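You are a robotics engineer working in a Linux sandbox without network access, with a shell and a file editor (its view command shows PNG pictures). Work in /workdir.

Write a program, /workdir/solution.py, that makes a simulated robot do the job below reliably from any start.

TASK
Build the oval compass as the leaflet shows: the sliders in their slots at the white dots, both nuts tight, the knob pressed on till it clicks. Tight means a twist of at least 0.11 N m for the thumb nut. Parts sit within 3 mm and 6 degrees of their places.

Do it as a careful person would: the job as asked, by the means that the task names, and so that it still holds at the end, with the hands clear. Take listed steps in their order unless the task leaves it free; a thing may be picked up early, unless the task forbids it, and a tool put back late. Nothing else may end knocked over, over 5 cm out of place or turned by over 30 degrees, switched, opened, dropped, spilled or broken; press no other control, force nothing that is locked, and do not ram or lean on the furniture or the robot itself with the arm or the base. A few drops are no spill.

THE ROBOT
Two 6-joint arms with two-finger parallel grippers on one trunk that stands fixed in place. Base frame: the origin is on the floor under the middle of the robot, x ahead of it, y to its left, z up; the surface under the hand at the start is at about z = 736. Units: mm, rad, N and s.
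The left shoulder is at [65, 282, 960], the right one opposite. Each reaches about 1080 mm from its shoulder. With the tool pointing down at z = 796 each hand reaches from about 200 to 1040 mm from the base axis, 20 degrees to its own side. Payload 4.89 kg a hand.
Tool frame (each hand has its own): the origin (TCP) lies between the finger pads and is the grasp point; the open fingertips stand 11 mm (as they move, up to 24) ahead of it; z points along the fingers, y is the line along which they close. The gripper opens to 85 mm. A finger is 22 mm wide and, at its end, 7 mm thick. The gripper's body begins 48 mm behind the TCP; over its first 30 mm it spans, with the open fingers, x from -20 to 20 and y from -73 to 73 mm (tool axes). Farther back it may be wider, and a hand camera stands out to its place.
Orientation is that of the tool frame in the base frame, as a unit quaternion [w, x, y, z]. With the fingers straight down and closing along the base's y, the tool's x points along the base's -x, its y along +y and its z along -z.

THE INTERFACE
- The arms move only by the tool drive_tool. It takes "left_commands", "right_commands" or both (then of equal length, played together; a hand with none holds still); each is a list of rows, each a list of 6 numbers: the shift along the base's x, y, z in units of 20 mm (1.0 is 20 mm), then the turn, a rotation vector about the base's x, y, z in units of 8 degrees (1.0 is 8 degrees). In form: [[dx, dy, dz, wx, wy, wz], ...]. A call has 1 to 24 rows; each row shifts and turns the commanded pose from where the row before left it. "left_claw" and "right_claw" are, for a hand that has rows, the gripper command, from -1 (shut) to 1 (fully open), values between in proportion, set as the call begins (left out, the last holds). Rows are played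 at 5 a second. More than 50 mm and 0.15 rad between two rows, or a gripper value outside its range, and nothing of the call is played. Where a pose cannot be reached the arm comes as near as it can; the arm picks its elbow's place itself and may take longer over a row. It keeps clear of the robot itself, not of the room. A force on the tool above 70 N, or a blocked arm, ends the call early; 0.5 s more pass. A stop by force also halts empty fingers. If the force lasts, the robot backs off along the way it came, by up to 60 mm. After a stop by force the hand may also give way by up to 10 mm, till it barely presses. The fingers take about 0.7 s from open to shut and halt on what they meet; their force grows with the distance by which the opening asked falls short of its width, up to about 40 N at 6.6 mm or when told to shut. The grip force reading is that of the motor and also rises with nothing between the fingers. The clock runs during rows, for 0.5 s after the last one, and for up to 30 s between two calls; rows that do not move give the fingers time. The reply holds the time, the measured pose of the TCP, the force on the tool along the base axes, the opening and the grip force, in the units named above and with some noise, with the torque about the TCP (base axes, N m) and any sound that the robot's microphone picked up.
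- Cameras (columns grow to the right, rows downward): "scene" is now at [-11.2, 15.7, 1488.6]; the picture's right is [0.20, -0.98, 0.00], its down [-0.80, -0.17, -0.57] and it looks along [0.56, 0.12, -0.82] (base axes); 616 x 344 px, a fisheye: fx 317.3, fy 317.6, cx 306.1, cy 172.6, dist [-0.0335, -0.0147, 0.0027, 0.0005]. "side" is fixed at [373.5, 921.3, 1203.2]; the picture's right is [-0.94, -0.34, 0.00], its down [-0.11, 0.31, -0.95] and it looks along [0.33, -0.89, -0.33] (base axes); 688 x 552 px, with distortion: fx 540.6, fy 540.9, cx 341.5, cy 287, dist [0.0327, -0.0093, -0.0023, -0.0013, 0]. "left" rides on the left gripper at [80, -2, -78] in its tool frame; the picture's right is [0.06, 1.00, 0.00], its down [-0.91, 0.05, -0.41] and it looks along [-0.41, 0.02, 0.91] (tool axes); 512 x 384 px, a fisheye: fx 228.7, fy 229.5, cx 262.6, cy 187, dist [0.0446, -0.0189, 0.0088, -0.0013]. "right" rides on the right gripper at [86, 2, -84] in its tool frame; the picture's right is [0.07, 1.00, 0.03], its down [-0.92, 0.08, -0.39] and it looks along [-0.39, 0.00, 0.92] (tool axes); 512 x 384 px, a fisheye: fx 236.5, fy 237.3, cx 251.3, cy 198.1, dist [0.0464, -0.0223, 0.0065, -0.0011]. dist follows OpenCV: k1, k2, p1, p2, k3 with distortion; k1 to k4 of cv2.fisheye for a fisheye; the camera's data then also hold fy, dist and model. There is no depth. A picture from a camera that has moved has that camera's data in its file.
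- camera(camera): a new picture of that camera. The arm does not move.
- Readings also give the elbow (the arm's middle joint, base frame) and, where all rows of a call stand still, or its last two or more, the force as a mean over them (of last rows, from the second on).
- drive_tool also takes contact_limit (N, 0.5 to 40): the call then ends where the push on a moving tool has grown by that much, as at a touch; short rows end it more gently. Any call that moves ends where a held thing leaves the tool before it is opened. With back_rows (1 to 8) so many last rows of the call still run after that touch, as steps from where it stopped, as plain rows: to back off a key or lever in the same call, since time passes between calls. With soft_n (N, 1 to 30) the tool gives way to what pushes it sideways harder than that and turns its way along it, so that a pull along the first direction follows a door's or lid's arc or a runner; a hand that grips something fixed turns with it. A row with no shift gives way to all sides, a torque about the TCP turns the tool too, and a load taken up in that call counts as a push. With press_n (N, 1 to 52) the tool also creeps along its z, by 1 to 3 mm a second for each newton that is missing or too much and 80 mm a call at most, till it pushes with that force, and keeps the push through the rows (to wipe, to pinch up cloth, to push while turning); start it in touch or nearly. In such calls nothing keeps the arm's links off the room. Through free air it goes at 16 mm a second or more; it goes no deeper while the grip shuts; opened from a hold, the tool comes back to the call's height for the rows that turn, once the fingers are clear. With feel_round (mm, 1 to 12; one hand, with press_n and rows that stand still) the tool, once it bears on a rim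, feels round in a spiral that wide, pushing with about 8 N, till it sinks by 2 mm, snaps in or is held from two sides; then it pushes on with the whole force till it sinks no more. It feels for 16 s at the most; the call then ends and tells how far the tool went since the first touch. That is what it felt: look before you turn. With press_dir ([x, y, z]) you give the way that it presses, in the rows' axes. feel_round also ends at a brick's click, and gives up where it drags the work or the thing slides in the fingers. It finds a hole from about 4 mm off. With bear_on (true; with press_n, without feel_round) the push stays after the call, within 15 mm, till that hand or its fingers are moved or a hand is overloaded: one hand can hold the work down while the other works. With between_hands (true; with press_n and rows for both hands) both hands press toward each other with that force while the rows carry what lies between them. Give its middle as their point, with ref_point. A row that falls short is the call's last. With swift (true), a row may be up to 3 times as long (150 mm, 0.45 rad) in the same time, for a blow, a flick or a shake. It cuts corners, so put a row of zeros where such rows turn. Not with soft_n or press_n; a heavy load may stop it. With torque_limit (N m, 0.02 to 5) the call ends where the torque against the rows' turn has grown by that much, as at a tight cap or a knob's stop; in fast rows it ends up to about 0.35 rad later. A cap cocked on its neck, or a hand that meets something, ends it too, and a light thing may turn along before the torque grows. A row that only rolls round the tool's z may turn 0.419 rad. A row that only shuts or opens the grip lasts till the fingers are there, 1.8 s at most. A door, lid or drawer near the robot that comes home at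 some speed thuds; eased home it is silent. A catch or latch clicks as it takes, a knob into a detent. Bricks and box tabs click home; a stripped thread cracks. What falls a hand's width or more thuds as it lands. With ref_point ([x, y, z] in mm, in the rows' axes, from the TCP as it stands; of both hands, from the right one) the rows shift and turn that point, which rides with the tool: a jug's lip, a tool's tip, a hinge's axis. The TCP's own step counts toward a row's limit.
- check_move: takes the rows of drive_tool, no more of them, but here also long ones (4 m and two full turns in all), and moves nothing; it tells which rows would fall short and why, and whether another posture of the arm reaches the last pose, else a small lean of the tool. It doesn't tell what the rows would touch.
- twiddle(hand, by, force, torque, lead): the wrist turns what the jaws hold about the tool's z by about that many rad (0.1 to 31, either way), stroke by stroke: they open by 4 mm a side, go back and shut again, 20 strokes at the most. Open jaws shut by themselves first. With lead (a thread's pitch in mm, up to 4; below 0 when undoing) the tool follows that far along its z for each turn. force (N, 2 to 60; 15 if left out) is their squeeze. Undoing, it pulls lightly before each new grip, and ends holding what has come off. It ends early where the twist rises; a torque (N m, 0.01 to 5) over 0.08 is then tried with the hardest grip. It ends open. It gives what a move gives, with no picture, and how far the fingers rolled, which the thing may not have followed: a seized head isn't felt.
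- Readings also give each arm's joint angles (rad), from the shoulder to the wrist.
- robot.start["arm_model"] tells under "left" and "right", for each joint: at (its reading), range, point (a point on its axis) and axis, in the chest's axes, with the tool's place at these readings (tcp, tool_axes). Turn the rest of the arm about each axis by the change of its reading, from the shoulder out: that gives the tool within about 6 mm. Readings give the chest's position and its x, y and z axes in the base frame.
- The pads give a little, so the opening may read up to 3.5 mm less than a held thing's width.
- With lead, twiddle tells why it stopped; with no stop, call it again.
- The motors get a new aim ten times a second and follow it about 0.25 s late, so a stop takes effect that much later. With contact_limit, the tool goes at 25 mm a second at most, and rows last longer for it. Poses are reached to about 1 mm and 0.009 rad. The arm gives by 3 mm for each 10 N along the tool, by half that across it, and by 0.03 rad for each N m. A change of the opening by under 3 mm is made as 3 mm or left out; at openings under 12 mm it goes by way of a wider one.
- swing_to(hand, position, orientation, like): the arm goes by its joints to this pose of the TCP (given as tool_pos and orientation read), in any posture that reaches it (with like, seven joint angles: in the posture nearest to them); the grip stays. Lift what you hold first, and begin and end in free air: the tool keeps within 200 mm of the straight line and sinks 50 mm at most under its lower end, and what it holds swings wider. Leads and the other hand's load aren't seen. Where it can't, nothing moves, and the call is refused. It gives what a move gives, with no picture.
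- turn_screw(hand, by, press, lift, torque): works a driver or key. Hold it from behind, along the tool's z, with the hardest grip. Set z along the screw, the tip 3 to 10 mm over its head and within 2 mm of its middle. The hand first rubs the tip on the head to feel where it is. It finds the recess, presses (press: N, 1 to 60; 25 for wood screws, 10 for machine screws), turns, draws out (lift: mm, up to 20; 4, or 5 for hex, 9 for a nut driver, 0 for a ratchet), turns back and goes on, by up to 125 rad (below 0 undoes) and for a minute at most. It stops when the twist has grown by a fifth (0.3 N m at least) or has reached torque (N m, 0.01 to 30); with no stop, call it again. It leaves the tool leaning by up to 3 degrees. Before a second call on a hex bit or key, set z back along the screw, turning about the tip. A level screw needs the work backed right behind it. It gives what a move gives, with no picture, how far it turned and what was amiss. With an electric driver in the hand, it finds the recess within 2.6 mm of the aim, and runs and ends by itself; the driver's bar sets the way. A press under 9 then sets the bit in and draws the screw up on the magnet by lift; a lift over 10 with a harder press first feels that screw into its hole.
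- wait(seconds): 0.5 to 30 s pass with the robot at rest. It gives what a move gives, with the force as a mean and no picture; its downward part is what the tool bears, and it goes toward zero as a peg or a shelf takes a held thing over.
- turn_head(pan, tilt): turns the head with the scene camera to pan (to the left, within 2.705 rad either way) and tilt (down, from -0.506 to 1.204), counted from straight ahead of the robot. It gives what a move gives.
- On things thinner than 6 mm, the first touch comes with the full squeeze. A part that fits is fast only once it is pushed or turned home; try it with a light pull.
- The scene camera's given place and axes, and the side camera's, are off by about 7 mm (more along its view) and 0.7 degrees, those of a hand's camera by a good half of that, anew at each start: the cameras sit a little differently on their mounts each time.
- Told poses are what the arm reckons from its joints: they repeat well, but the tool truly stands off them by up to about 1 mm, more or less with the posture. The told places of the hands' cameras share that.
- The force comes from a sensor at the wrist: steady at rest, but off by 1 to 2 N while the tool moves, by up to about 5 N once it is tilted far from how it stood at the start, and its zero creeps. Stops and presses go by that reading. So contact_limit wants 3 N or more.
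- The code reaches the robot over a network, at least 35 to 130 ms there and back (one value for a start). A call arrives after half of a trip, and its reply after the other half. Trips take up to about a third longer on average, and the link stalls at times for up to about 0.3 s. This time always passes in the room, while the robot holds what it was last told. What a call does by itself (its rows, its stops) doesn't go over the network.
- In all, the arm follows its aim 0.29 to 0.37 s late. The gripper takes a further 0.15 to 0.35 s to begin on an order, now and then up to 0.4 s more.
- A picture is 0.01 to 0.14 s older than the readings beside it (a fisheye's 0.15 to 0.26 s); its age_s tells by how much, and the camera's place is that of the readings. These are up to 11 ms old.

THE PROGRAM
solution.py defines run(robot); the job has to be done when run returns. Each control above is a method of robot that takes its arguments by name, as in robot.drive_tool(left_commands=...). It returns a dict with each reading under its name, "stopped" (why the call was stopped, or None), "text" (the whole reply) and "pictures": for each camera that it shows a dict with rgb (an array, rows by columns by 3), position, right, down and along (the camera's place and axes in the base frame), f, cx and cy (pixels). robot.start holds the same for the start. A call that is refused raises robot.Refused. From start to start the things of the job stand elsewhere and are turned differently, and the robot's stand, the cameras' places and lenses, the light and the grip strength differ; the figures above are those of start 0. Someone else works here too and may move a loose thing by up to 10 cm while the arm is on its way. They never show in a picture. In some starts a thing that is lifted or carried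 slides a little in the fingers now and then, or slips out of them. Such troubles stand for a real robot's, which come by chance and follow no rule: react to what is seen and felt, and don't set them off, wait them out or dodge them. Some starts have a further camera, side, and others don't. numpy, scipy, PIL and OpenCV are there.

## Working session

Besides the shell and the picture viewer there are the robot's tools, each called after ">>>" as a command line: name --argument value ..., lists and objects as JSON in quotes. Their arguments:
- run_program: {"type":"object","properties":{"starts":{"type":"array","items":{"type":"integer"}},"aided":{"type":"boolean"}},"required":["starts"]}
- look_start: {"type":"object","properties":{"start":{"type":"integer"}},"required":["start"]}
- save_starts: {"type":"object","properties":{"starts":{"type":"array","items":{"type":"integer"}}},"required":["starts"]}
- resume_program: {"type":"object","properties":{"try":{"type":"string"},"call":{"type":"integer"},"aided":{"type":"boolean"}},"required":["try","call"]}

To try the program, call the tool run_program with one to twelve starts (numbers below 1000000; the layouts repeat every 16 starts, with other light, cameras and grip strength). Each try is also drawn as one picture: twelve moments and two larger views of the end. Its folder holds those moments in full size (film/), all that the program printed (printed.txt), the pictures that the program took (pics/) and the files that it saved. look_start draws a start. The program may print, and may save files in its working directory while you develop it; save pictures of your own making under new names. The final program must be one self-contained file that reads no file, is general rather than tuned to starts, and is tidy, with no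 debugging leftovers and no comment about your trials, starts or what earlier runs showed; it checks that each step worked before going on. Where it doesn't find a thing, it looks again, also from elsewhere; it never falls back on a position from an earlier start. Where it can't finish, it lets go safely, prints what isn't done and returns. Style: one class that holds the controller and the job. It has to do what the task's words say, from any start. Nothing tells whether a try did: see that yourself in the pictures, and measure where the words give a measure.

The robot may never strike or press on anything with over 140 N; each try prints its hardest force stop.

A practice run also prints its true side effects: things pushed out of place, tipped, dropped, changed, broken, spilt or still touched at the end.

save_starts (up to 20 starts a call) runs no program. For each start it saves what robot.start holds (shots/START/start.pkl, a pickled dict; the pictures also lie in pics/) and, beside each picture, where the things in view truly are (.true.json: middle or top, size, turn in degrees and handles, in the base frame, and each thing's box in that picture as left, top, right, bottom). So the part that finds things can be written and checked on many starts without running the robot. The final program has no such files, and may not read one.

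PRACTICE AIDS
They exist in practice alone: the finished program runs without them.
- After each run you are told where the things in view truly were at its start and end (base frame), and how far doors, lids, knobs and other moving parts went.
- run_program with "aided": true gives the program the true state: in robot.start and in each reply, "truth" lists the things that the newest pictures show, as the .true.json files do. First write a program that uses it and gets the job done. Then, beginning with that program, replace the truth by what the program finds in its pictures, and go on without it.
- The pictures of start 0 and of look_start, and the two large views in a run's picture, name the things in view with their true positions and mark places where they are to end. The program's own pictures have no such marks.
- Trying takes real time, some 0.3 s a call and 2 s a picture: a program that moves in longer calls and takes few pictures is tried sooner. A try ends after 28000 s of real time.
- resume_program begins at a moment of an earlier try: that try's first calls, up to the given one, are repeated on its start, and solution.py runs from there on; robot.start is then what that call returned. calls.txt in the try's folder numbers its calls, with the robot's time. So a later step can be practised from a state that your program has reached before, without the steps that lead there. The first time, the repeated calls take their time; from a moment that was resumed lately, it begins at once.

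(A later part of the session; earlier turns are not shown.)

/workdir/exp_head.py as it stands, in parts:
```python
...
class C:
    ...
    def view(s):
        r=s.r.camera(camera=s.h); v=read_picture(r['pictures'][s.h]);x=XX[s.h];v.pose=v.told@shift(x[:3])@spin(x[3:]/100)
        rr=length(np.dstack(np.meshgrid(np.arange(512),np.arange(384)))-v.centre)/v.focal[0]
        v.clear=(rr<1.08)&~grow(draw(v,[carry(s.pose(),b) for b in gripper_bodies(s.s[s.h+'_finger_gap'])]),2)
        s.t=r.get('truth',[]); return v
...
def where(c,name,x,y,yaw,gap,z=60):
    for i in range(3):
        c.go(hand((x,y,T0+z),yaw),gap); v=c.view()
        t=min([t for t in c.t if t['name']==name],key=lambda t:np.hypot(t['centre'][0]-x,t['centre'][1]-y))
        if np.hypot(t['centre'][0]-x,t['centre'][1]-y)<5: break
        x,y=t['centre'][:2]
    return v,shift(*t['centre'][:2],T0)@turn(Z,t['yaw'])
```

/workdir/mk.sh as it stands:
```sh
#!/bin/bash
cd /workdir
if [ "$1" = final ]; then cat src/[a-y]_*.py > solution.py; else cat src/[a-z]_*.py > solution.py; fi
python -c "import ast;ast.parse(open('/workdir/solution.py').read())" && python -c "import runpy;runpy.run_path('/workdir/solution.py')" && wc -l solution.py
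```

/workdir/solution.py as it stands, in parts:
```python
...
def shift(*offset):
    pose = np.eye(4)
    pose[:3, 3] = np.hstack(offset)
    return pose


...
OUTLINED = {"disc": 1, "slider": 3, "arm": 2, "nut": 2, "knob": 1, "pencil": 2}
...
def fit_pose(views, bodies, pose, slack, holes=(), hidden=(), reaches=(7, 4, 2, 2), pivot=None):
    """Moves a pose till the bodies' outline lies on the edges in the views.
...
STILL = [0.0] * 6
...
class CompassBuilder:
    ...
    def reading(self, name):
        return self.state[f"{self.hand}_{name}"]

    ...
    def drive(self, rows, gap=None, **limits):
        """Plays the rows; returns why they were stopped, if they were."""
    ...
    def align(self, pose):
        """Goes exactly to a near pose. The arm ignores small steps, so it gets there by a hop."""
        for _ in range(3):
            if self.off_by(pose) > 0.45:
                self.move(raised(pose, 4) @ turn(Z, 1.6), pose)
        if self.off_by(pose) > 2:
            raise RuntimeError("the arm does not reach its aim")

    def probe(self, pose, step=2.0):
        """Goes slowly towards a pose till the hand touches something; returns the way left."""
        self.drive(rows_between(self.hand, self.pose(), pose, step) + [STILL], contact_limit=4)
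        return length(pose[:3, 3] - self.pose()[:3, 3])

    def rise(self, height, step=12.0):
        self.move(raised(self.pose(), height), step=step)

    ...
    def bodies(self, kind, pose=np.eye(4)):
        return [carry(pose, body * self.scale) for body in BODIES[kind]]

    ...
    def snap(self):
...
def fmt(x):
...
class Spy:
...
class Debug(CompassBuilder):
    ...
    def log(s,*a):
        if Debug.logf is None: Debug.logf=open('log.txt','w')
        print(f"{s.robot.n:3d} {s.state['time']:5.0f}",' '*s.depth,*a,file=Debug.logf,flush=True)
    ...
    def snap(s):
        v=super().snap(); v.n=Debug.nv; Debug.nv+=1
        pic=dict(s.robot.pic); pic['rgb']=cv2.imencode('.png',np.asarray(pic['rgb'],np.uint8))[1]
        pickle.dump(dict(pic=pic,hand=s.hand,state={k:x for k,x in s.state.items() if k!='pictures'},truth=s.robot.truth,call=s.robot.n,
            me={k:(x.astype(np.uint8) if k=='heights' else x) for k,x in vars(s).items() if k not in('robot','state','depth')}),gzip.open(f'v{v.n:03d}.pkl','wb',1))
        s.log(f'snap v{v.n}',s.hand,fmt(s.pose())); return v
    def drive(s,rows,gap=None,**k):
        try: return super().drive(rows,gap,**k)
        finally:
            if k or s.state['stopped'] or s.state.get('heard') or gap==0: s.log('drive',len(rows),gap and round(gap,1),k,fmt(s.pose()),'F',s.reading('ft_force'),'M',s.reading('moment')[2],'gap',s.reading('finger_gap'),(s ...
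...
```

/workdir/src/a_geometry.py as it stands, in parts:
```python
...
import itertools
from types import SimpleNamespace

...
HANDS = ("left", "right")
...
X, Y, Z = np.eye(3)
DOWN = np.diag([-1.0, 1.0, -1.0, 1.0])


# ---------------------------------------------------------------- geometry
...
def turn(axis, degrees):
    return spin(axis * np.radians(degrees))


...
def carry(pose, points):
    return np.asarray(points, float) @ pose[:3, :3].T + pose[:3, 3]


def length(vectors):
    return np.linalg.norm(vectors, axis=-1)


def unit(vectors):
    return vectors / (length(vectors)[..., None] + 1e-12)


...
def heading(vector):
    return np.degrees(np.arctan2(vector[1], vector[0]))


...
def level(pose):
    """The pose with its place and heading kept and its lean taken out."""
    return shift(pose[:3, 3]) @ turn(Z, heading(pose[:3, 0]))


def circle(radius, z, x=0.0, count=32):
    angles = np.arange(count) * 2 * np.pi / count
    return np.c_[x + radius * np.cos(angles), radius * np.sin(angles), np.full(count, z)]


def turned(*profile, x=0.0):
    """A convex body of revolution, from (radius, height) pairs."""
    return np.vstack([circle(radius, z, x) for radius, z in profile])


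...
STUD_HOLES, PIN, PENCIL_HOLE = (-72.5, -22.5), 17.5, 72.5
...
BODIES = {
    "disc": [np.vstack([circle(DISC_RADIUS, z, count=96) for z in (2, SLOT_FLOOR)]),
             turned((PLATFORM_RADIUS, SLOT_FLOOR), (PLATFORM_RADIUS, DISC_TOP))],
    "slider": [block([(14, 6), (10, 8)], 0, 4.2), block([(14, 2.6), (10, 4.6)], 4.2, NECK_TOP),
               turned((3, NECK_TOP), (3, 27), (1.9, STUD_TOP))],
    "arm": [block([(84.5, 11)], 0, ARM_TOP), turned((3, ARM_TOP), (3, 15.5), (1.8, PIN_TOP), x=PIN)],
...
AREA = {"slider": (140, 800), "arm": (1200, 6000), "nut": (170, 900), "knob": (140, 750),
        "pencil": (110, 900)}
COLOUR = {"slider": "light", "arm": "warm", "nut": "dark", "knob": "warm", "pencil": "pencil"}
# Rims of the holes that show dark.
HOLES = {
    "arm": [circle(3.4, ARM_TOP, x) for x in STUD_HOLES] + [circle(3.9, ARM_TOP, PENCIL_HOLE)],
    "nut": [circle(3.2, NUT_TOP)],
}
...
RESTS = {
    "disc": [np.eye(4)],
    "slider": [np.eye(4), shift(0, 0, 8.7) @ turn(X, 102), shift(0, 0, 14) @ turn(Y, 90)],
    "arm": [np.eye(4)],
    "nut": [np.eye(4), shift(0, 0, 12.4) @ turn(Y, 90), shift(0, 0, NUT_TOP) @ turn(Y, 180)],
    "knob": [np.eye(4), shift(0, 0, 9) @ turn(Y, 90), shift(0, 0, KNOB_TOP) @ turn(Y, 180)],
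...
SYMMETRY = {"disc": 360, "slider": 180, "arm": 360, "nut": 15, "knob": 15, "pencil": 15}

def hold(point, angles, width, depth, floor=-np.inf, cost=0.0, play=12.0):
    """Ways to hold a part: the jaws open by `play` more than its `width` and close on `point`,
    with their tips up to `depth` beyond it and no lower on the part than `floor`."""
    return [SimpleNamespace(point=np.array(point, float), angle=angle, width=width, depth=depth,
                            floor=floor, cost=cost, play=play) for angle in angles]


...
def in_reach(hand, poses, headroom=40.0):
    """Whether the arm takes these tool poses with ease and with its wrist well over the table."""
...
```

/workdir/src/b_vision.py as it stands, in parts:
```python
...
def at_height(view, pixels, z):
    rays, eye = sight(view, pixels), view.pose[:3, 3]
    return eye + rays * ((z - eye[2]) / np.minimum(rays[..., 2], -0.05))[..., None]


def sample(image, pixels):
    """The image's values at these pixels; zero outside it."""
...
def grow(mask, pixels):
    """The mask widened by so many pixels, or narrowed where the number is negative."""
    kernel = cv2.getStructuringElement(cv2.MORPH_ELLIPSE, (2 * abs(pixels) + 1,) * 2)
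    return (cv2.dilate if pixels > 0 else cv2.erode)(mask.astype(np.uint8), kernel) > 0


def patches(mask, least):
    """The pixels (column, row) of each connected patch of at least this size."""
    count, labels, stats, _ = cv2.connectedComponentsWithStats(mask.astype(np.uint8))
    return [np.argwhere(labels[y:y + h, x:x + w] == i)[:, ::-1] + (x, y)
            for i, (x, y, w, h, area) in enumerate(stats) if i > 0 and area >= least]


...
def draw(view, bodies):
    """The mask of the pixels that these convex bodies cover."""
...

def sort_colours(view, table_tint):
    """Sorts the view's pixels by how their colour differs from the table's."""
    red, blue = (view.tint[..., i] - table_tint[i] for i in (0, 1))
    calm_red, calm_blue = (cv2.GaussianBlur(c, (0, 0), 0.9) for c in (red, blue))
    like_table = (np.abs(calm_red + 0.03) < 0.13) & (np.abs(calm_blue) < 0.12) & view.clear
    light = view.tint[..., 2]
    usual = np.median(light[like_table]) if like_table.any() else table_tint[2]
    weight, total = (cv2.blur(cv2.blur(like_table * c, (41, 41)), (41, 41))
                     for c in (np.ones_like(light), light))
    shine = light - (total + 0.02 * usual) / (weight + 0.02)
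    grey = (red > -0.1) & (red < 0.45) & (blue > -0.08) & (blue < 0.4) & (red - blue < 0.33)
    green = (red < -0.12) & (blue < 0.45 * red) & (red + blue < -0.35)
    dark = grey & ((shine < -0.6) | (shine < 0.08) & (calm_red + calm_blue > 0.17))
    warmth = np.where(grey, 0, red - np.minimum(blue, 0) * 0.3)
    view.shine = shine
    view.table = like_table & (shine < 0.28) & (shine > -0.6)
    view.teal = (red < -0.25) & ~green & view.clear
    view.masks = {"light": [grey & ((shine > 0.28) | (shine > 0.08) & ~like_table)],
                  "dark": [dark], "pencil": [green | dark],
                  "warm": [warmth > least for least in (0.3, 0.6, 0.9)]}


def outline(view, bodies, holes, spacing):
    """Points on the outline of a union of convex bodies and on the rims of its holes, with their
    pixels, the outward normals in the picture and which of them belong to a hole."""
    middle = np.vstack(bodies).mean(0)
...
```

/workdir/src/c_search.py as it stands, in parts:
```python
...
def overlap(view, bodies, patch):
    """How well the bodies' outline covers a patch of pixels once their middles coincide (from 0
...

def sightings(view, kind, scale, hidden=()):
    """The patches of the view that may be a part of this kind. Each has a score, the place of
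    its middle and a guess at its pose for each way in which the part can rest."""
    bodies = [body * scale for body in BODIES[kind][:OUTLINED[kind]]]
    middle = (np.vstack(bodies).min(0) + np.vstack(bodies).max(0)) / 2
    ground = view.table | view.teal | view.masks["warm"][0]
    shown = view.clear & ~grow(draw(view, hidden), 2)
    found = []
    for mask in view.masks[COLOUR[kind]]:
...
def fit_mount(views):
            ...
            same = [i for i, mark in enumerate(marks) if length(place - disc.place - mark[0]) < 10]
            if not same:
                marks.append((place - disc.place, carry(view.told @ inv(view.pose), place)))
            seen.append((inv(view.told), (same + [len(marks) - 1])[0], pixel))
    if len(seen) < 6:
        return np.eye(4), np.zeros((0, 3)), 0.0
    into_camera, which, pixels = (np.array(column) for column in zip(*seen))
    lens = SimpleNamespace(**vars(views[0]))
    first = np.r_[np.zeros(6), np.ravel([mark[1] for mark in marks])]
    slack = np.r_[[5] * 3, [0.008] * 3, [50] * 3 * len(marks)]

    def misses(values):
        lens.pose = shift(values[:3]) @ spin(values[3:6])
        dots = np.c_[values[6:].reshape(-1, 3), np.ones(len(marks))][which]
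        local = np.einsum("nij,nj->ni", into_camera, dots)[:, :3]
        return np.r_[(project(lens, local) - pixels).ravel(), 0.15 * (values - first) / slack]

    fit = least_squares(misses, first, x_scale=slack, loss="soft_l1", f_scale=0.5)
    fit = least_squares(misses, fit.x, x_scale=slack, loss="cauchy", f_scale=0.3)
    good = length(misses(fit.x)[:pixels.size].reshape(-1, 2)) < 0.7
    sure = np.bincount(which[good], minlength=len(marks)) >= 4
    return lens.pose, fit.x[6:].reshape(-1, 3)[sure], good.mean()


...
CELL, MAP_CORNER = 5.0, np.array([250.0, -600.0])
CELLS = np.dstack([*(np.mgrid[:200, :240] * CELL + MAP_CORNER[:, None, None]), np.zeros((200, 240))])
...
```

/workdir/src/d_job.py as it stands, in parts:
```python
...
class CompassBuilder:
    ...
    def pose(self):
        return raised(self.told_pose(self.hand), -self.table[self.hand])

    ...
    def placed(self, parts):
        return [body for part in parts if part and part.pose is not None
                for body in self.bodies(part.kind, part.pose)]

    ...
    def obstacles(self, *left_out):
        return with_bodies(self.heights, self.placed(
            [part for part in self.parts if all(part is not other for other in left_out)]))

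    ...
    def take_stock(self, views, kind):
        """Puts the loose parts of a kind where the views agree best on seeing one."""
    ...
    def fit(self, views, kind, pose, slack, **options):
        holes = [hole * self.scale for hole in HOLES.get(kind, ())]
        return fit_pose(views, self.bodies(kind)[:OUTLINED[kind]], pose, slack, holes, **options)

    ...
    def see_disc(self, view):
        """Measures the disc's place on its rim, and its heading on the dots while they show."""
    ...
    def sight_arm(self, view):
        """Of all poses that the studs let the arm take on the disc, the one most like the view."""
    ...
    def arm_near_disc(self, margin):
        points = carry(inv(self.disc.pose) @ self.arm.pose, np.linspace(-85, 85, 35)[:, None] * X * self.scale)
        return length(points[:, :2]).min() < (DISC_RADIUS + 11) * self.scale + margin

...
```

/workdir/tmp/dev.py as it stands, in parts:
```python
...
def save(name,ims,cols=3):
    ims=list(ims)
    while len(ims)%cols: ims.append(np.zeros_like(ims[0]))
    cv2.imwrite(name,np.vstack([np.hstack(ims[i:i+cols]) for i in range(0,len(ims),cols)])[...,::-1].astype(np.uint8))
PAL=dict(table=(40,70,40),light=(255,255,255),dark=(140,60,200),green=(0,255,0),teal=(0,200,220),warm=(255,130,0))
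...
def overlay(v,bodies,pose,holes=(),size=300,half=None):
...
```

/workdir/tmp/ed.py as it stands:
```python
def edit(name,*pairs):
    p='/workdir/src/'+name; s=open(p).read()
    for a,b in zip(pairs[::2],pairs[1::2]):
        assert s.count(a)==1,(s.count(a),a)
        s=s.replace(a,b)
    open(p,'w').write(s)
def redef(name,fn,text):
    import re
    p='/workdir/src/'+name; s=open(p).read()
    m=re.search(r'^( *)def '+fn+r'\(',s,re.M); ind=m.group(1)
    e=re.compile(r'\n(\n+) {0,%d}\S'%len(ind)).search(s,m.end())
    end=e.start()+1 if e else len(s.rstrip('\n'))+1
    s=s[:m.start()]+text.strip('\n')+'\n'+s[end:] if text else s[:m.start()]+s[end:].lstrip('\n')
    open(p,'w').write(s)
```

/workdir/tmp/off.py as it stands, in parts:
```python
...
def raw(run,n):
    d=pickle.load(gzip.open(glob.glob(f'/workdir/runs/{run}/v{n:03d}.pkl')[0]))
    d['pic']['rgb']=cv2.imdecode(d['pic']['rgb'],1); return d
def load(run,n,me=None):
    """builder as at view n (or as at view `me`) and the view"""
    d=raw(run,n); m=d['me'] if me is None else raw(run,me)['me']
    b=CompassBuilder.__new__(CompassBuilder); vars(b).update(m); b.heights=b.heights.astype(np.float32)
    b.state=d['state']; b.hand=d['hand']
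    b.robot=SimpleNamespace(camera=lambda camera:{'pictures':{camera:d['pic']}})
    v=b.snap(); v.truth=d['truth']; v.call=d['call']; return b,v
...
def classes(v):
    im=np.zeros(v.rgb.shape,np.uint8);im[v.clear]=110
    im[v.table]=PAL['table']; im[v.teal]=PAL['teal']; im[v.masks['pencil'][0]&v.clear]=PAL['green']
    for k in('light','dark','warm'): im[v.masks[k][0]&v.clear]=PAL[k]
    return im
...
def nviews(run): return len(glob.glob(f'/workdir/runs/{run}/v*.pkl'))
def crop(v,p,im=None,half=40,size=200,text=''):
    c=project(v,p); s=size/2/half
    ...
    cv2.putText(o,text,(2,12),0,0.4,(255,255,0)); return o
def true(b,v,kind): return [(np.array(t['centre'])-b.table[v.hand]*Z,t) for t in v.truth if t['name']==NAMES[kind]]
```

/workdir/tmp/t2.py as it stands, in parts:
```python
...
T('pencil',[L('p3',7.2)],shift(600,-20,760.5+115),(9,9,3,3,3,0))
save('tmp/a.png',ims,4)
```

```bash
cd /workdir && python - <<'EOF'
exec(open('tmp/off.py').read())
ims=[]
T=np.tile(DOWN,(200,240,1,1)); T[...,:3,3]=CELLS+60*Z
R=[in_reach(h,T) for h in HANDS]
for run in ['021_start%d'%i for i in range(8)]+['020_start8','019_start14']:
    b,v=load(run,17)
    h=b.obstacles(b.disc,b.arm if b.arm_near_disc(8) else None)
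    free=ndimage.distance_transform_edt(h<3)*5>78*b.scale+5
    im=np.dstack([np.clip(h*4+60*(h>0),0,255)]*3).astype(np.uint8); im[free]=(0,90,0)
    for r,c in zip(R,((255,0,0),(0,100,255))): im[r&~grow(r,-1)]=c
    c=((b.disc.pose[:2,3]-MAP_CORNER)/5).astype(int); cv2.circle(im,(int(c[1]),int(c[0])),int(78*b.scale/5),(0,255,255))
    im=im[::-1,::-1].copy(); cv2.putText(im,run[4:],(2,190),0,0.5,(255,255,0)); ims.append(cv2.resize(im,None,fx=1.2,fy=1.2))
save('tmp/a.png',ims,5)
EOF
grep -h "measure (slider" runs/021_start[47]/log.txt | sed -E 's/.*-> //'
```

```text
True slider <[892.9  19.   -0. ] h-138.0 t0.0> ERR [-0.1 -1.   0.1] true yaw 40.0 tilt 0
True slider <[892.6  19.6   0. ] h-139.2 t0.0> ERR [-0.4 -0.4 -0.2] true yaw 40.0 tilt 0
True slider <[655.4  74.8   0. ] h-169.9 t0.0> ERR [ 0.4 -0.2 -0.2] true yaw 10.0 tilt 0
True slider <[ 849.1 -106.8   -0. ] h138.9 t0.0> ERR [ 0.1 -0.8 -0.2] true yaw 139.0 tilt 0
True slider <[ 839.8 -321.8    0. ] h105.3 t0.0> ERR [-0.2 -0.8 -1.4] true yaw -75.0 tilt 0
True slider <[ 660.7 -180.1    0. ] h-136.9 t0.0> ERR [-0.3 -0.1 -1.4] true yaw -137.0 tilt 0
```

View /workdir/tmp/a.png

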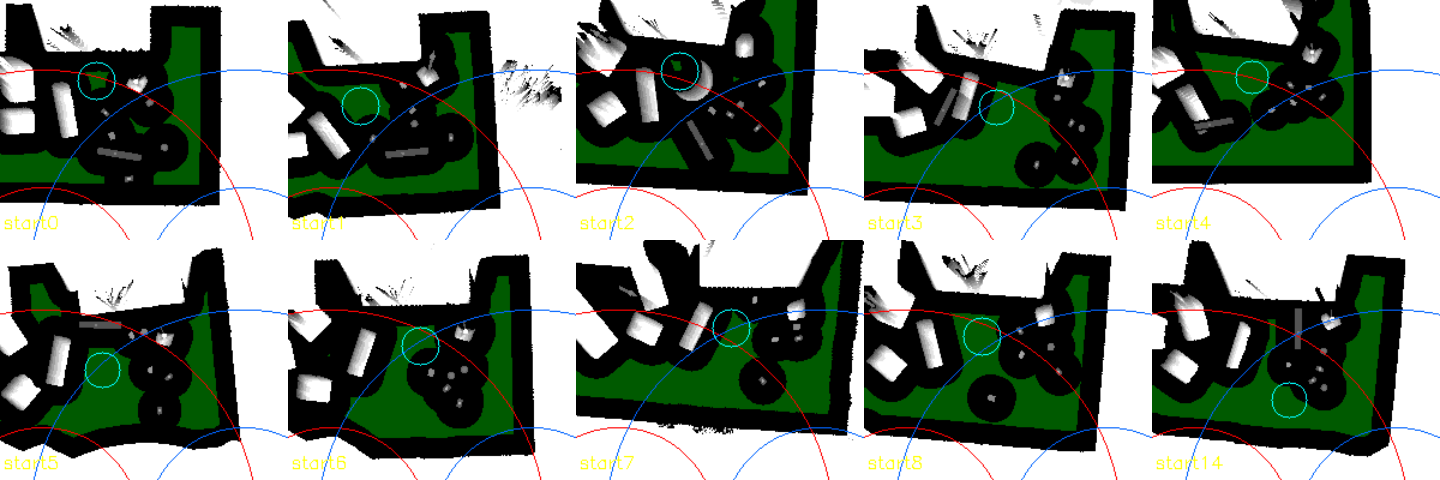

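```bash
cd /workdir && cat > tmp/mkexp.sh <<'EOF'
#!/bin/bash
# mkexp.sh run view  < body (python using b)
cd /workdir; ./mk.sh >/dev/null
cat >> solution.py <<EOT

def run(robot):
    b=Debug.__new__(Debug); d=pickle.load(gzip.open('/workdir/runs/$1/v%03d.pkl'%$2)); vars(b).update(d['me'])
    b.heights=b.heights.astype(np.float32); b.robot=Spy(robot); b.state=robot.start
    def S(t=''): print(t,fmt(b.pose()),b.reading('ft_force'),b.reading('moment'),b.reading('finger_gap'),(b.state['stopped'] or '')[:200],b.state.get('heard') or '')
EOT
sed 's/^/    /' >> solution.py
EOF
chmod +x tmp/mkexp.sh; tmp/mkexp.sh 021_start0 53 <<'EOF'
p=b.pose(); S()
for off in ((0,0),(2.5,2.6),(0.3,1.4),(0,5.5)):
    b.rise(14); b.align(shift(*off,4)@p); b.probe(shift(*off,-11)@p,1.5); S(f'touch {off}')
    t=b.state['time']; b.drive([STILL]*4,press_n=8,feel_round=4); S(f"feel {b.state['time']-t:.1f}")
    b.rise(14); b.snap(); print([(t['centre'],t['yaw']) for t in b.robot.truth if t['name'] in('stud slider','slotted disc')])
EOF
python - <<'EOF'
exec(open('tmp/off.py').read())
import re
ims=[]
for run in ['021_start%d'%i for i in (0,3,4,5,6,7)]:
    seen=set()
    for n in re.findall(r'see_held \(v(\d+)',open(f'runs/{run}/log.txt').read()):
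        b,v=load(run,int(n)); part=b.held
        if part.kind=='nut' and 'nut' in seen: continue
        seen.add(part.kind)
        pivot=b.pose()@shift(0,0,20)
        pose,m=fit_pose([v],b.bodies(part.kind)[:OUTLINED[part.kind]],part.pose,(2,1,0.7,0,6,15*(part.kind=='slider')+0.5),pivot=pivot)
        D=inv(pivot)@pose@inv(part.pose)@pivot
        print(run[-1],n,part.kind,round(m,2),D[:3,3].round(1),Rotation.from_matrix(D[:3,:3]).as_rotvec(degrees=True).round(1),'foot',(pose-part.pose)[:3,3].round(1))
        if run[-1] in '37': ims.append(overlay(v,b.bodies(part.kind),pose,size=240))
save('tmp/a.png',ims,5)
EOF
```

```text
0 38 slider 0.84 [-0.5  0.2 -0. ] [ 0.  -0.8  1.1] foot [ 0.5 -0.5  0. ]
0 42 slider 1.0 [-0.3  0.1  0. ] [-0.  -0.3 -1.3] foot [ 0.3  0.3 -0. ]
0 46 arm 0.95 [-0.5  0.4 -0.1] [-0.   0.3 -0.1] foot [-0.4  0.5  0.1]
0 53 nut 1.0 [ 0.3  0.3 -0.2] [ 0. -3.  0.] foot [0.3 0.3 0.2]
3 38 slider 0.98 [-0.2 -0.2 -0. ] [-0.  -0.9 -0. ] foot [0.4 0.3 0. ]
3 43 slider 1.0 [-0.3 -0.1 -0. ] [ 0.  -1.1 -0.4] foot [ 0.5 -0.4  0. ]
3 47 arm 1.0 [ 0.2  0.1 -0. ] [ 0.   0.1 -0. ] foot [-0.2  0.  -0. ]
3 51 nut 1.0 [ 0.1 -0.1 -0.2] [-0.  -4.1  0. ] foot [ 0.1 -0.6  0.2]
3 62 knob 1.0 [ 0.5 -0.3  0.1] [-0.  -2.5 -0. ] foot [-0.3 -0.2 -0.1]
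3 67 pencil 1.0 [ 0.3 -0.3  0. ] [-0.  -0.5 -0. ] foot [-0.2 -0.2 -0. ]
4 33 slider 1.0 [-0.9 -0.2 -0.1] [-0.  -0.4 -6. ] foot [ 0.5 -1.   0.1]
4 38 slider 1.0 [ 0.2  0.1 -0. ] [-0.  -0.1  1.6] foot [-0.2 -0.1  0. ]
4 44 arm 0.99 [-0.1 -0.1 -0.1] [ 0.  -0.1  0.1] foot [-0.  -0.1  0. ]
4 48 nut 0.9 [ 0.2 -0.3 -0.1] [-0. -2. -0.] foot [ 0.1 -0.3  0.1]
5 38 slider 1.0 [-0.  0. -0.] [ 0.  -0.5 -0.2] foot [0.2 0.  0. ]
5 42 slider 0.98 [-0.3 -0.1 -0.1] [ 0.  -0.8 -1.8] foot [0.1 0.5 0. ]
5 48 arm 0.97 [-0.7  0.  -0.2] [-0.   0.6 -0.1] foot [ 0.5 -0.4  0.3]
5 53 nut 1.0 [ 0.7  0.  -0.2] [ 0. -3. -0.] foot [-0.2 -0.2  0.2]
5 101 knob 1.0 [0.2 0.1 0.1] [-0.  -2.7 -0. ] foot [ 0.4  0.  -0.1]
5 138 pencil 0.98 [-0.2  0.3 -0.1] [-0.   1.1  0. ] foot [-0.6  0.3  0.4]
6 48 slider 0.94 [-0.4  0.2 -0. ] [ 0.  -0.4 -0.2] foot [-0.1 -0.5  0. ]
6 52 slider 1.0 [-0.4 -0.4 -0. ] [-0.  -0.1 -0.5] foot [ 0.2 -0.6  0. ]
6 58 arm 1.0 [-0.  -0.  -0.1] [-0.   0.5 -0. ] foot [-0. -0.  0.]
6 63 nut 1.0 [ 0.3  0.2 -0.2] [ 0.  -3.4  0. ] foot [ 0.3 -0.2  0.2]
6 81 knob 1.0 [0.5 0.1 0.1] [ 0.  -2.1 -0. ] foot [ 0.1  0.  -0.1]
6 86 pencil 1.0 [-0.2  0.1 -0. ] [-0.  -0.3  0. ] foot [ 0.2 -0.3  0. ]
7 40 slider 1.0 [-0.4  0.3 -0.1] [-0.  -0.3  9.8] foot [-0.2  0.5  0.1]
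7 49 slider 1.0 [-1.6 -0.2 -0.2] [  0.    0.6 -10.7] foot [-1.3  0.3  0.2]
7 57 arm 0.99 [ 0.1 -0.2 -0.1] [-0.  -1.5  0.2] foot [ 0.1  0.  -1. ]
```

View /workdir/tmp/a.png

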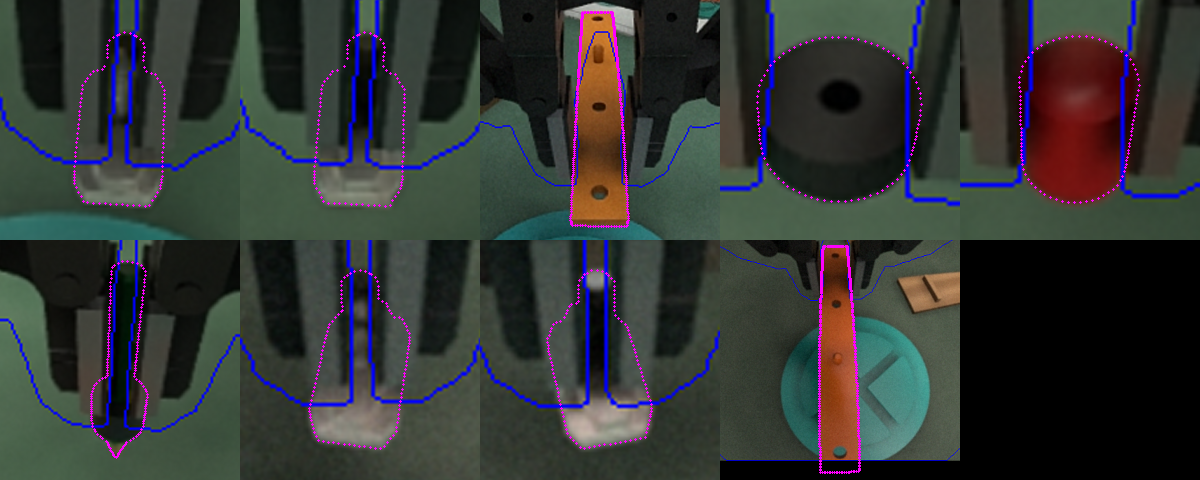

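>>> resume_program --try "021_start0" --call 177 --aided true

```text
start 0: the program ran to its end; ended at 412 s after 30 calls; force stops 0; side effects: oval nut0 is still touched; picture: runs/022_start0/film.png
truly, at the start (base frame, mm): slotted disc middle [915.0, 199.0, 744.0], turned -2.0 degrees; stud slider middle [778.0, 159.0, 751.0], turned -134.0 degrees; stud slider middle [506.0, 56.0, 751.0], turned 107.0 degrees; drawing arm middle [604.0, 100.0, 745.0], turned -100.0 degrees; collared pencil middle [904.0, 25.0, 792.0], turned -118.0 degrees; thumb nut middle [817.0, -25.0, 743.0], turned 115.0 degrees; thumb nut middle [631.0, -87.0, 743.0], turned -121.0 degrees; guide knob middle [686.0, 127.0, 745.0], turned -164.0 degrees; arm rest middle [786.0, 323.0, 744.0], turned -80.0 degrees; stem cap middle [719.0, 476.0, 762.0], turned -87.0 degrees; stem cap middle [763.0, 478.0, 762.0], turned -87.0 degrees; stem cap middle [717.0, 512.0, 762.0], turned -87.0 degrees; set case middle [726.0, -381.0, 740.0], turned -89.0 degrees; stem cap middle [761.0, 514.0, 762.0], turned -87.0 degrees; lead tube middle [853.0, 480.0, 778.0], turned -85.0 degrees; peg block middle [739.0, 513.0, 747.0], turned -87.0 degrees
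truly, at the end (base frame, mm): slotted disc middle [703.0, -5.0, 744.0], turned 29.0 degrees; stud slider middle [724.0, -41.0, 759.0], turned 120.0 degrees; stud slider middle [732.0, 12.0, 759.0], turned -150.0 degrees; drawing arm middle [735.0, 36.0, 762.0], turned 82.0 degrees; collared pencil middle [904.0, 25.0, 792.0], turned -118.0 degrees; thumb nut middle [722.0, -39.0, 788.0], turned 112.0 degrees; thumb nut middle [631.0, -87.0, 743.0], turned -121.0 degrees; guide knob middle [686.0, 127.0, 745.0], turned -164.0 degrees; pencil holder middle [904.0, 25.0, 755.0], turned -118.0 degrees; set case middle [726.0, -381.0, 740.0], turned -89.0 degrees; set case middle [717.0, -488.0, 740.0], turned -89.0 degrees; arm rest middle [786.0, 323.0, 744.0], turned -80.0 degrees; case lid middle [918.0, -396.0, 743.0], turned -91.0 degrees
 <[725.1 -40.   68.4] h156.7 t179.7> [0.4, 0.3, 1.2] [-0.06, 0.07, 0.01] 25.9 stopped in row 7 (left hand): the force on the tool changed by as much as was asked; the commanded pose now lies on the row's line, as far along as the tool got 
touch (0, 0) <[724.8 -40.2  68.3] h156.8 t179.5> [-0.2, 0.7, 1.1] [-0.09, -0.03, 0.0] 25.9 stopped in row 7 (left hand): the force on the tool changed by as much as was asked; the commanded pose now lies on the row's line, as far along as the tool got 
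feel 6.9 <[726.6 -37.   61. ] h156.7 t179.7> [0.1, 0.8, 2.3] [-0.06, 0.02, 0.0] 25.9 stopped in row 4 (left hand): it sank and bears again, or is held from two sides; the commanded pose is now the measured one 
[([705.0, -1.0, 744.0], 30.0), ([726.0, -38.0, 759.0], 121.0), ([731.0, 15.0, 759.0], -150.0)]
touch (2.5, 2.6) <[727.1 -37.5  66.4] h156.6 t179.5> [0.0, 0.6, -0.1] [-0.05, 0.01, -0.01] 25.9 stopped in row 8 (left hand): the force on the tool changed by as much as was asked; the commanded pose now lies on the row's line, as far along as the tool got 
feel 17.8 <[726.1 -37.4  60.5] h156.9 t178.8> [5.5, 2.1, 6.8] [0.05, -0.1, -0.03] 25.6  
[([703.0, -3.0, 744.0], 30.0), ([724.0, -39.0, 759.0], 120.0), ([732.0, 14.0, 759.0], -150.0)]
touch (0.3, 1.4) <[725.4 -38.7  65.3] h156.5 t179.5> [0.3, 0.5, 0.1] [-0.08, 0.04, 0.0] 25.6 stopped in row 8 (left hand): the force on the tool changed by as much as was asked; the commanded pose now lies on the row's line, as far along as the tool got 
feel 17.8 <[725.1 -38.4  60. ] h156.8 t179.2> [4.7, -0.1, 7.3] [-0.02, -0.1, -0.03] 25.6  
[([703.0, -4.0, 744.0], 30.0), ([723.0, -39.0, 759.0], 120.0), ([732.0, 13.0, 759.0], -150.0)]
touch (0, 5.5) <[725.6 -34.5  67.7] h156.6 t179.4> [0.9, 0.9, 0.7] [-0.14, 0.13, 0.01] 25.6 stopped in row 7 (left hand): the force on the tool changed by as much as was asked; the commanded pose now lies on the row's line, as far along as the tool got 
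feel 12.8 <[723.2 -39.3  60.2] h156.7 t179.5> [0.2, 1.0, 2.2] [-0.09, 0.06, 0.0] 25.6 stopped in row 4 (left hand): it sank and bears again, or is held from two sides; the commanded pose is now the measured one 
[([703.0, -5.0, 744.0], 29.0), ([724.0, -41.0, 759.0], 120.0), ([732.0, 12.0, 759.0], -150.0)]
```

```bash
cd /workdir && cat > tmp/t3.py <<'EOF'
exec(open('tmp/off.py').read())
import re
E=[]
for run in ['021_start%d'%i for i in (0,1,3,4,5,6,7)]:
    for n in re.findall(r'see_arm \(v(\d+)',open(f'runs/{run}/log.txt').read()):
        b,v=load(run,int(n)); self=b; view=v; b.see_disc(v)
        riders = [part for part in self.parts[4:] if part.seated]
        mounts = [inv(self.arm.pose) @ part.pose for part in riders]
        guess = self.sight_arm(view)
        hidden = self.placed([self.held])
        covers = sum((self.bodies(part.kind, guess @ mount) for part, mount in zip(riders, mounts)), hidden)
        holes = [] if self.pencil.seated else [HOLES["arm"][-1] * self.scale]
        pose, match = fit_pose([view], self.bodies("arm"), guess, (6, 6, 0.3, 0, 2, 6), holes, covers, (9, 6,4, 3, 2),pivot=guess@shift(-22*b.scale,0,0))
        row=[];txt=''
        for i,x in enumerate(STUD_HOLES):
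            st=level(pose@shift(x*b.scale,0,0))
            ts=true(b,v,'nut' if b.nuts[i].seated else 'slider'); 
            if not ts: row+=[np.nan]*4;continue
            p=min(ts,key=lambda e:length((e[0]-st[:3,3])[:2]))[0]
            if b.nuts[i].seated: s2,m=b.fit([v],'nut',shift(st[:2,3],22.5*b.scale),(3,3,0,0,0,0),hidden=hidden)
            else: s2,m=fit_pose([v],[turned((3,14.5),(3,27),(1.9,28.5))*b.scale],shift(st[:2,3],8*b.scale),(2,2,0,0,0,0),hidden=hidden,reaches=(3,2,2))
            e=[(pose[:3,:3].T@(s[:3,3]-p)*(1,1,0))[:2] for s in (st,s2)]
            row+=[*e[0],*e[1]]; txt+=f" {'N' if b.nuts[i].seated else 'S'} {e[0].round(1)} {e[1].round(1)} {m:.2f}"
        E.append(row)
        if np.nanmax(np.abs(row))>1.3 or match<0.8: print(run[-1],n,f'{match:.2f} pitch {np.degrees(pose[2,0]):.1f}',txt)
print(len(E),np.nanmean(E,0).round(2),np.nanstd(E,0).round(2))
EOF
python tmp/t3.py
```

```text
0 47 0.96 pitch -0.6  S [-0.7 -0.8] [ 0.8 -0.6] 0.83 S [-1.5 -0.7] [-0.7  0.3] 0.79
0 53 0.94 pitch -1.5  S [0.4 0.7] [1.7 1. ] 0.90 S [0.4 0. ] [-0.   0.1] 0.90
0 59 0.96 pitch -1.4  S [ 0.9 -0.1] [1.5 0.6] 0.81 S [-0.1 -0.5] [-0.5 -0.5] 0.84
0 69 0.97 pitch -0.6  N [0.1 0.3] [0.3 0.2] 0.75 S [-1.6 -1.2] [-1.3 -0.6] 0.72
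1 50 0.96 pitch -0.3  S [0.1 0.2] [0.6 1. ] 0.71 S [-0.2 -0.7] [ 0.6 -1.5] 0.80
1 82 0.96 pitch -1.0  S [1.1 0.6] [ 1.6 -0.1] 0.84 S [ 0.  -0.9] [-0.3 -0.7] 0.75
3 55 0.97 pitch -0.3  N [-0.   0.8] [-0.   0.4] 0.77 S [ 0.1 -1.4] [ 0.5 -0.1] 0.77
4 45 0.96 pitch -0.6  S [-0.  -0.2] [ 0.8 -0.8] 0.86 S [ 0.9 -0.1] [ 1.9 -0.2] 0.72
4 48 0.95 pitch -1.3  S [ 0.2 -0.1] [ 1.4 -0.4] 0.56 S [1.1 0. ] [ 0.6 -0.7] 0.80
4 52 0.94 pitch 0.2  N [-0.3  0. ] [ 1.  -0.6] 0.71 S [-1.4 -1. ] [-0.7 -1.3] 0.96
4 54 0.96 pitch -1.1  N [0.3 0.7] [0.3 0. ] 0.67 S [1.4 0.6] [ 0.7 -0.2] 0.92
5 49 0.96 pitch -0.1  S [-1.1 -1.5] [-0.2 -1.5] 0.75 S [-1.3 -0.7] [-0.1  0.9] 0.74
5 60 0.98 pitch -0.3  N [ 0.  -0.2] [-0.3 -0.4] 0.77 S [-1.3 -1. ] [-1.7 -0.7] 0.68
5 61 0.99 pitch 0.5  N [-0.9 -0.4] [-0.4 -0.9] 0.78 S [-2.2 -1.4] [-1.4  0.1] 0.75
5 62 0.96 pitch -0.0  N [ 0.4 -0.9] [ 0.2 -0.8] 0.82 S [-1.2 -1.4] [-0.3 -0. ] 0.87
5 63 0.97 pitch 0.3  N [-0.6 -0.5] [ 0.2 -0.2] 0.79 S [-1.5 -1.2] [-1.2 -0.1] 0.87
5 64 0.98 pitch 0.2  N [ 0.5 -1.3] [ 0.1 -0.7] 0.63 S [ 0.3 -1.3] [1.  0.1] 0.68
5 65 0.97 pitch 0.4  N [-0.4  0.3] [ 0.2 -0.3] 0.56 S [ 0.5 -1.5] [ 1.6 -1. ] 0.74
5 94 0.98 pitch -0.6  N [0.1 0.5] [-0.  -0.1] 0.80 S [ 1.  -1.4] [-0.2  0.2] 0.85
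6 63 0.97 pitch -1.1  S [-0.6  1. ] [-0.3  1.7] 0.64 S [-0.4 -0.6] [-1.1 -0. ] 0.83
6 68 0.96 pitch -0.9  S [-0.5  0.9] [-0.1  1.6] 0.64 S [-1.2 -0.6] [-1.3  0.3] 0.66
6 71 0.95 pitch -0.9  S [-0.9  0.6] [-0.   1.6] 0.97 S [-1.6 -0.7] [-1.7  0.2] 0.72
6 72 0.97 pitch -0.4  N [-1.   0.8] [-0.1  0. ] 0.73 S [-1.5 -0.1] [0.1 1.2] 0.71
6 76 0.99 pitch -0.4  N [-0.4 -0.5] [-0.6 -0.3] 0.66 N [-1.7  0.3] [-0.9 -0.3] 0.77
6 82 0.99 pitch -0.5  N [-0.1 -0.1] [-0.2 -0.1] 0.68 N [-1.5  0.5] [-0.5 -0.5] 0.58
6 83 0.98 pitch -0.4  N [-0.1  0. ] [ 0.1 -0.2] 0.75 N [-1.4  0.7] [-0.4 -0.2] 0.72
6 87 0.98 pitch -0.4  N [-0.2  0. ] [-0.1 -0.3] 0.73 N [-1.5  0.6] [-0.5 -0.3] 0.74
7 58 0.97 pitch -0.6  S [-0.3 -0.4] [ 1.1 -0.6] 0.93 S [0.1 0.7] [ 2.  -0.2] 0.62
69 [-0.05 -0.07  0.29 -0.01 -0.29 -0.32 -0.09 -0.2 ] [0.51 0.59 0.56 0.64 0.85 0.69 0.75 0.56]
```

```bash
cd /workdir && python - <<'EOF'
exec(open('tmp/ed.py').read())
redef('b_vision.py','sort_colours','''
def sort_colours(view, table_tint):
    """Sorts the view's pixels by how their colour differs from the table's. A kind of part gets
    several masks, since sheen and shade change its look."""
    red, blue = (view.tint[..., i] - table_tint[i] for i in (0, 1))
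    calm_red, calm_blue = (cv2.GaussianBlur(c, (0, 0), 0.9) for c in (red, blue))
    like_table = (np.abs(calm_red + 0.03) < 0.13) & (np.abs(calm_blue) < 0.12) & view.clear
    light = view.tint[..., 2]
    usual = np.median(light[like_table]) if like_table.any() else table_tint[2]
    weight, total = (cv2.blur(cv2.blur(like_table * c, (41, 41)), (41, 41))
                     for c in (np.ones_like(light), light))
    shine = light - (total + 0.02 * usual) / (weight + 0.02)
    grey = (red > -0.1) & (red < 0.45) & (blue > -0.08) & (blue < 0.4) & (red - blue < 0.33)
    green = (red < -0.12) & (blue < 0.45 * red) & (red + blue < -0.35)
    neutral = grey & ((shine < -0.6) | (shine > 0.28) | (calm_red + calm_blue > 0.15))
    warmth = np.where(grey, 0, red - np.minimum(blue, 0) * 0.3)
    view.shine = shine
    view.table = like_table & (shine < 0.28) & (shine > -0.6)
    view.teal = (red < -0.25) & ~green & view.clear
    view.masks = {"slider": [neutral & (shine > least) for least in (0.08, -0.3)],
                  "nut": [neutral & (shine < most) for most in (0.5, 0.08)],
                  "pencil": [green | neutral & (shine < 0.08), green],
                  "arm": [warmth > least for least in (0.3, 0.6, 0.9)],
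                  "knob": [warmth > 0.3] + [red > least for least in (0.6, 0.9)]}
''')
redef('c_search.py','sightings','''
def guess_poses(view, patch, kind, scale):
    """For each way in which a part of this kind can rest: how well it explains the patch, and in
    what pose. The best comes first."""
    bodies, middle = shape(kind, scale), middle_of(kind) * scale
    bearing = heading(np.linalg.eigh(np.cov(at_height(view, patch, 8)[:, :2].T))[1][:, 1])
    shine = np.median(view.shine[patch[:, 1], patch[:, 0]])
    doubt = 0.4 * abs(shine - np.clip(shine, *SHINE.get(kind, (-9, 9))))
    guesses = []
    for rest in (resized(rest, scale) for rest in RESTS[kind]):
        height = carry(rest, middle)[2]
        spot = at_height(view, patch.mean(0), height)
        is_round = SYMMETRY[kind] < 90 and abs(rest[2, 2]) > 0.9
        poses = [shift(spot) @ turn(Z, bearing + angle) @ shift(-carry(rest, middle)) @ rest
                 for angle in range(0, 1 if is_round else 360, 15)]
        score, offset, pose = max(((*overlap(view, [carry(pose, body) for body in bodies], patch), pose)
                                   for pose in poses), key=first)
        guesses.append((score - doubt, shift(at_height(view, patch.mean(0) + offset, height) - spot) @ pose))
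    return sorted(guesses, key=first, reverse=True)


def sightings(view, kind, scale, hidden=()):
    """The patches of the view that may be a part of this kind. Each has a score, the likeliest
    pose, the place of the part's middle in that pose, and other likely poses."""
    ground = np.maximum(view.table | view.teal, 0.5 * view.masks["arm"][0])
    shown = view.clear & ~grow(draw(view, hidden), 1)
    found = []
    for mask in view.masks[kind]:
        solid = grow(grow(grow(mask & shown, 1), -2), 1)
        for patch in patches(ndimage.binary_fill_holes(solid), 25):
            distance = length(at_height(view, patch.mean(0), 8) - view.pose[:3, 3])
            if (not AREA[kind][0] < len(patch) * (distance / view.focal[0]) ** 2 < AREA[kind][1]
                    or sample(mask, patch).mean() < 0.6):
                continue
            guesses = guess_poses(view, patch, kind, scale)
            guesses = [guess for guess in guesses if in_zone(guess[1][:3, 3])]
            if not guesses or kind in RIVAL and (
                    guess_poses(view, patch, RIVAL[kind], scale)[0][0] > guesses[0][0] + 0.03):
                continue
            around = patch + 5 * unit(patch - patch.mean(0))
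            around = around[cKDTree(patch).query(around)[0] > 2]
            score, pose = guesses[0]
            found.append(SimpleNamespace(
                score=score * min(1.0, 0.4 + sample(ground, around).mean()), pose=pose,
                place=carry(pose, middle_of(kind) * scale),
                guesses=[other for merit, other in guesses if merit > score - 0.2]))
    return found


def in_zone(places):
    """Whether these places lie on the part of the table that is the kit's."""
    return np.all((places[..., :2] > (330, -480)) & (places[..., :2] < (1170, 480)), axis=-1)
''')
edit('a_geometry.py','''COLOUR = {"slider": "light", "arm": "warm", "nut": "dark", "knob": "warm", "pencil": "pencil"}
''','''# The kind that a part is most easily taken for, and how much brighter than the table it looks.
RIVAL = {"slider": "nut", "nut": "slider", "pencil": "nut"}
SHINE = {"slider": (0.3, 9), "nut": (-9, 0.1)}
''','"pencil": (110, 900)','"pencil": (110, 1100)','''def hold(point''','''def shape(kind, scale):
    """The bodies that make a part's outline."""
    return [body * scale for body in BODIES[kind][:OUTLINED[kind]]]


def middle_of(kind):
    corners = np.vstack(shape(kind, 1))
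    return (corners.min(0) + corners.max(0)) / 2


def hold(point''','''from types import''','''from operator import itemgetter
from types import''','''DOWN = np.diag([-1.0, 1.0, -1.0, 1.0])
''','''DOWN = np.diag([-1.0, 1.0, -1.0, 1.0])
first = itemgetter(0)
''')
edit('c_search.py','''    first = np.r_[np.zeros(6)''','''    guess = np.r_[np.zeros(6)''','(values - first)','(values - guess)','least_squares(misses, first,','least_squares(misses, guess,')
EOF
cat > tmp/t4.py <<'EOF'
# survey evaluation
exec(open('tmp/off.py').read())
for run in sorted(sum((glob.glob('runs/'+a) for a in sys.argv[1:]),[])):
    run=run[5:]; views=[]
    me=next((n for n in range(17,nviews(run)) if any(raw(run,n)['me']['dots_used'].values())),None)
    if me is None: continue
    for n in range(8): b,v=load(run,n,me); views.append(v)
    for p in b.parts[1:]: p.pose=None
    txt=''
    for kind in AREA:
        b.take_stock(views,kind)
        ts=sum((true(b,v,kind) for v in views),[])
        found=[s for v in views for s in sightings(v,kind,b.scale)]
        d=lambda p:min([length((p-t[0])[:2]) for t in ts],default=999)
        good=[s.score for s in found if d(s.place)<25]; bad=[s.score for s in found if d(s.place)>=25]
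        txt+=f" | {kind[:3]} "+','.join('None' if p.pose is None else f'{d(b.middle(p)):.0f}' for p in b.parts if p.kind==kind)+f" +{max(good,default=0):.2f} -{max(bad,default=0):.2f}"
    print(run,txt)
EOF
python tmp/t4.py '021*' 020_start8 019_start14
```

```text
019_start14  | sli 8,2 +0.95 -0.48 | arm 12 +0.90 -0.44 | nut 9,6 +0.88 -0.49 | kno 2 +0.94 -0.66 | pen 4 +0.74 -0.72
020_start8  | sli 1,2 +0.94 -0.42 | arm 3 +0.92 -0.48 | nut 2,1 +0.93 -0.55 | kno 3 +0.91 -0.61 | pen 8 +0.71 -0.73
021_start0  | sli 0,1 +0.94 -0.23 | arm 0 +0.92 -0.42 | nut 3,6 +0.88 -0.42 | kno 3 +0.93 -0.53 | pen 8 +0.69 -0.73
021_start1  | sli 2,1 +0.93 -0.32 | arm 2 +0.91 -0.64 | nut 1,5 +0.96 -0.38 | kno 0 +0.95 -0.73 | pen 11 +0.68 -0.76
021_start2  | sli 0,3 +0.86 -0.49 | arm 2 +0.91 -0.62 | nut 2,8 +0.88 -0.44 | kno 7 +0.94 -0.52 | pen 9 +0.71 -0.57
021_start3  | sli 4,5 +0.95 -0.70 | arm 2 +0.94 -0.57 | nut 4,2 +0.94 -0.58 | kno 4 +0.93 -0.74 | pen 16 +0.73 -0.67
021_start4  | sli 1,1 +0.81 -0.37 | arm 7 +0.82 -0.58 | nut 14,11 +0.89 -0.38 | kno 2 +0.90 -0.45 | pen 6 +0.65 -0.65
021_start5  | sli 4,8 +0.93 -0.47 | arm 1 +0.93 -0.50 | nut 1,6 +0.86 -0.53 | kno 1 +0.92 -0.71 | pen 64 +0.00 -0.70
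021_start6  | sli 7,7 +0.81 -0.24 | arm 14 +0.93 -0.82 | nut 7,5 +0.95 -0.46 | kno 0 +0.93 -0.68 | pen 6 +0.72 -0.75
021_start7  | sli 2,1 +0.90 -0.59 | arm 3 +0.91 -0.59 | nut 5,8 +0.87 -0.39 | kno 2 +0.87 -0.67 | pen 15 +0.68 -0.65
```

```bash
cd /workdir && python - <<'EOF'
s=open('tmp/off.py').read()
s=s.replace("for k in('light','dark','warm'): im[v.masks[k][0]&v.clear]=PAL[k]","for k,c in(('nut','dark'),('slider','light'),('arm','warm')): im[v.masks[k][0]&v.clear]=PAL[c]")
open('tmp/off.py','w').write(s)
exec(s)
ims=[]
for run,ns in (('021_start5',(1,2,3,6,116,117)),('021_start1',(1,2,5,6)),('021_start6',(84,85))):
  for n in ns:
    b,v=load(run,n,max(n,17))
    ts=true(b,v,'pencil'); p=ts[0][0] if ts else {'5':np.array([844,-90,52.]),'1':np.array([931,15,55.]),'6':np.array([866,-135,57.])}[run[-1]]
    print(run,n,[(round(float(s.score),2),(s.place-p).round().tolist()) for s in sightings(v,'pencil',b.scale) if s.score>0.4])
    ims+=[crop(v,p,half=50,text=f'{run[-6:]} {n}'),crop(v,p,classes(v),half=50)]
save('tmp/a.png',ims,6)
EOF
```

```text
021_start5 1 [(0.68, [35.0, 48.0, -45.0]), (0.7, [38.0, 52.0, -45.0])]
021_start5 2 [(0.65, [54.0, -3.0, -45.0]), (0.65, [54.0, -3.0, -45.0])]
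021_start5 3 []
021_start5 6 [(0.69, [46.0, -42.0, -45.0]), (0.68, [47.0, -43.0, -45.0])]
021_start5 116 [(0.53, [5.0, -5.0, 11.0]), (0.53, [5.0, -5.0, 11.0])]
021_start5 117 [(0.56, [1.0, 1.0, 11.0])]
021_start1 1 []
021_start1 2 [(0.58, [6.0, 0.0, 10.0]), (0.58, [85.0, 24.0, -48.0])]
021_start1 5 [(0.68, [8.0, -8.0, 10.0]), (0.66, [77.0, -78.0, -48.0])]
021_start1 6 [(0.65, [8.0, -2.0, 10.0]), (0.76, [75.0, -18.0, -48.0])]
021_start6 84 [(0.63, [27.0, -37.0, -49.0]), (0.44, [307.0, -318.0, -49.0]), (0.57, [22.0, -30.0, -49.0])]
021_start6 85 [(0.6, [0.0, -0.0, 11.0])]
```

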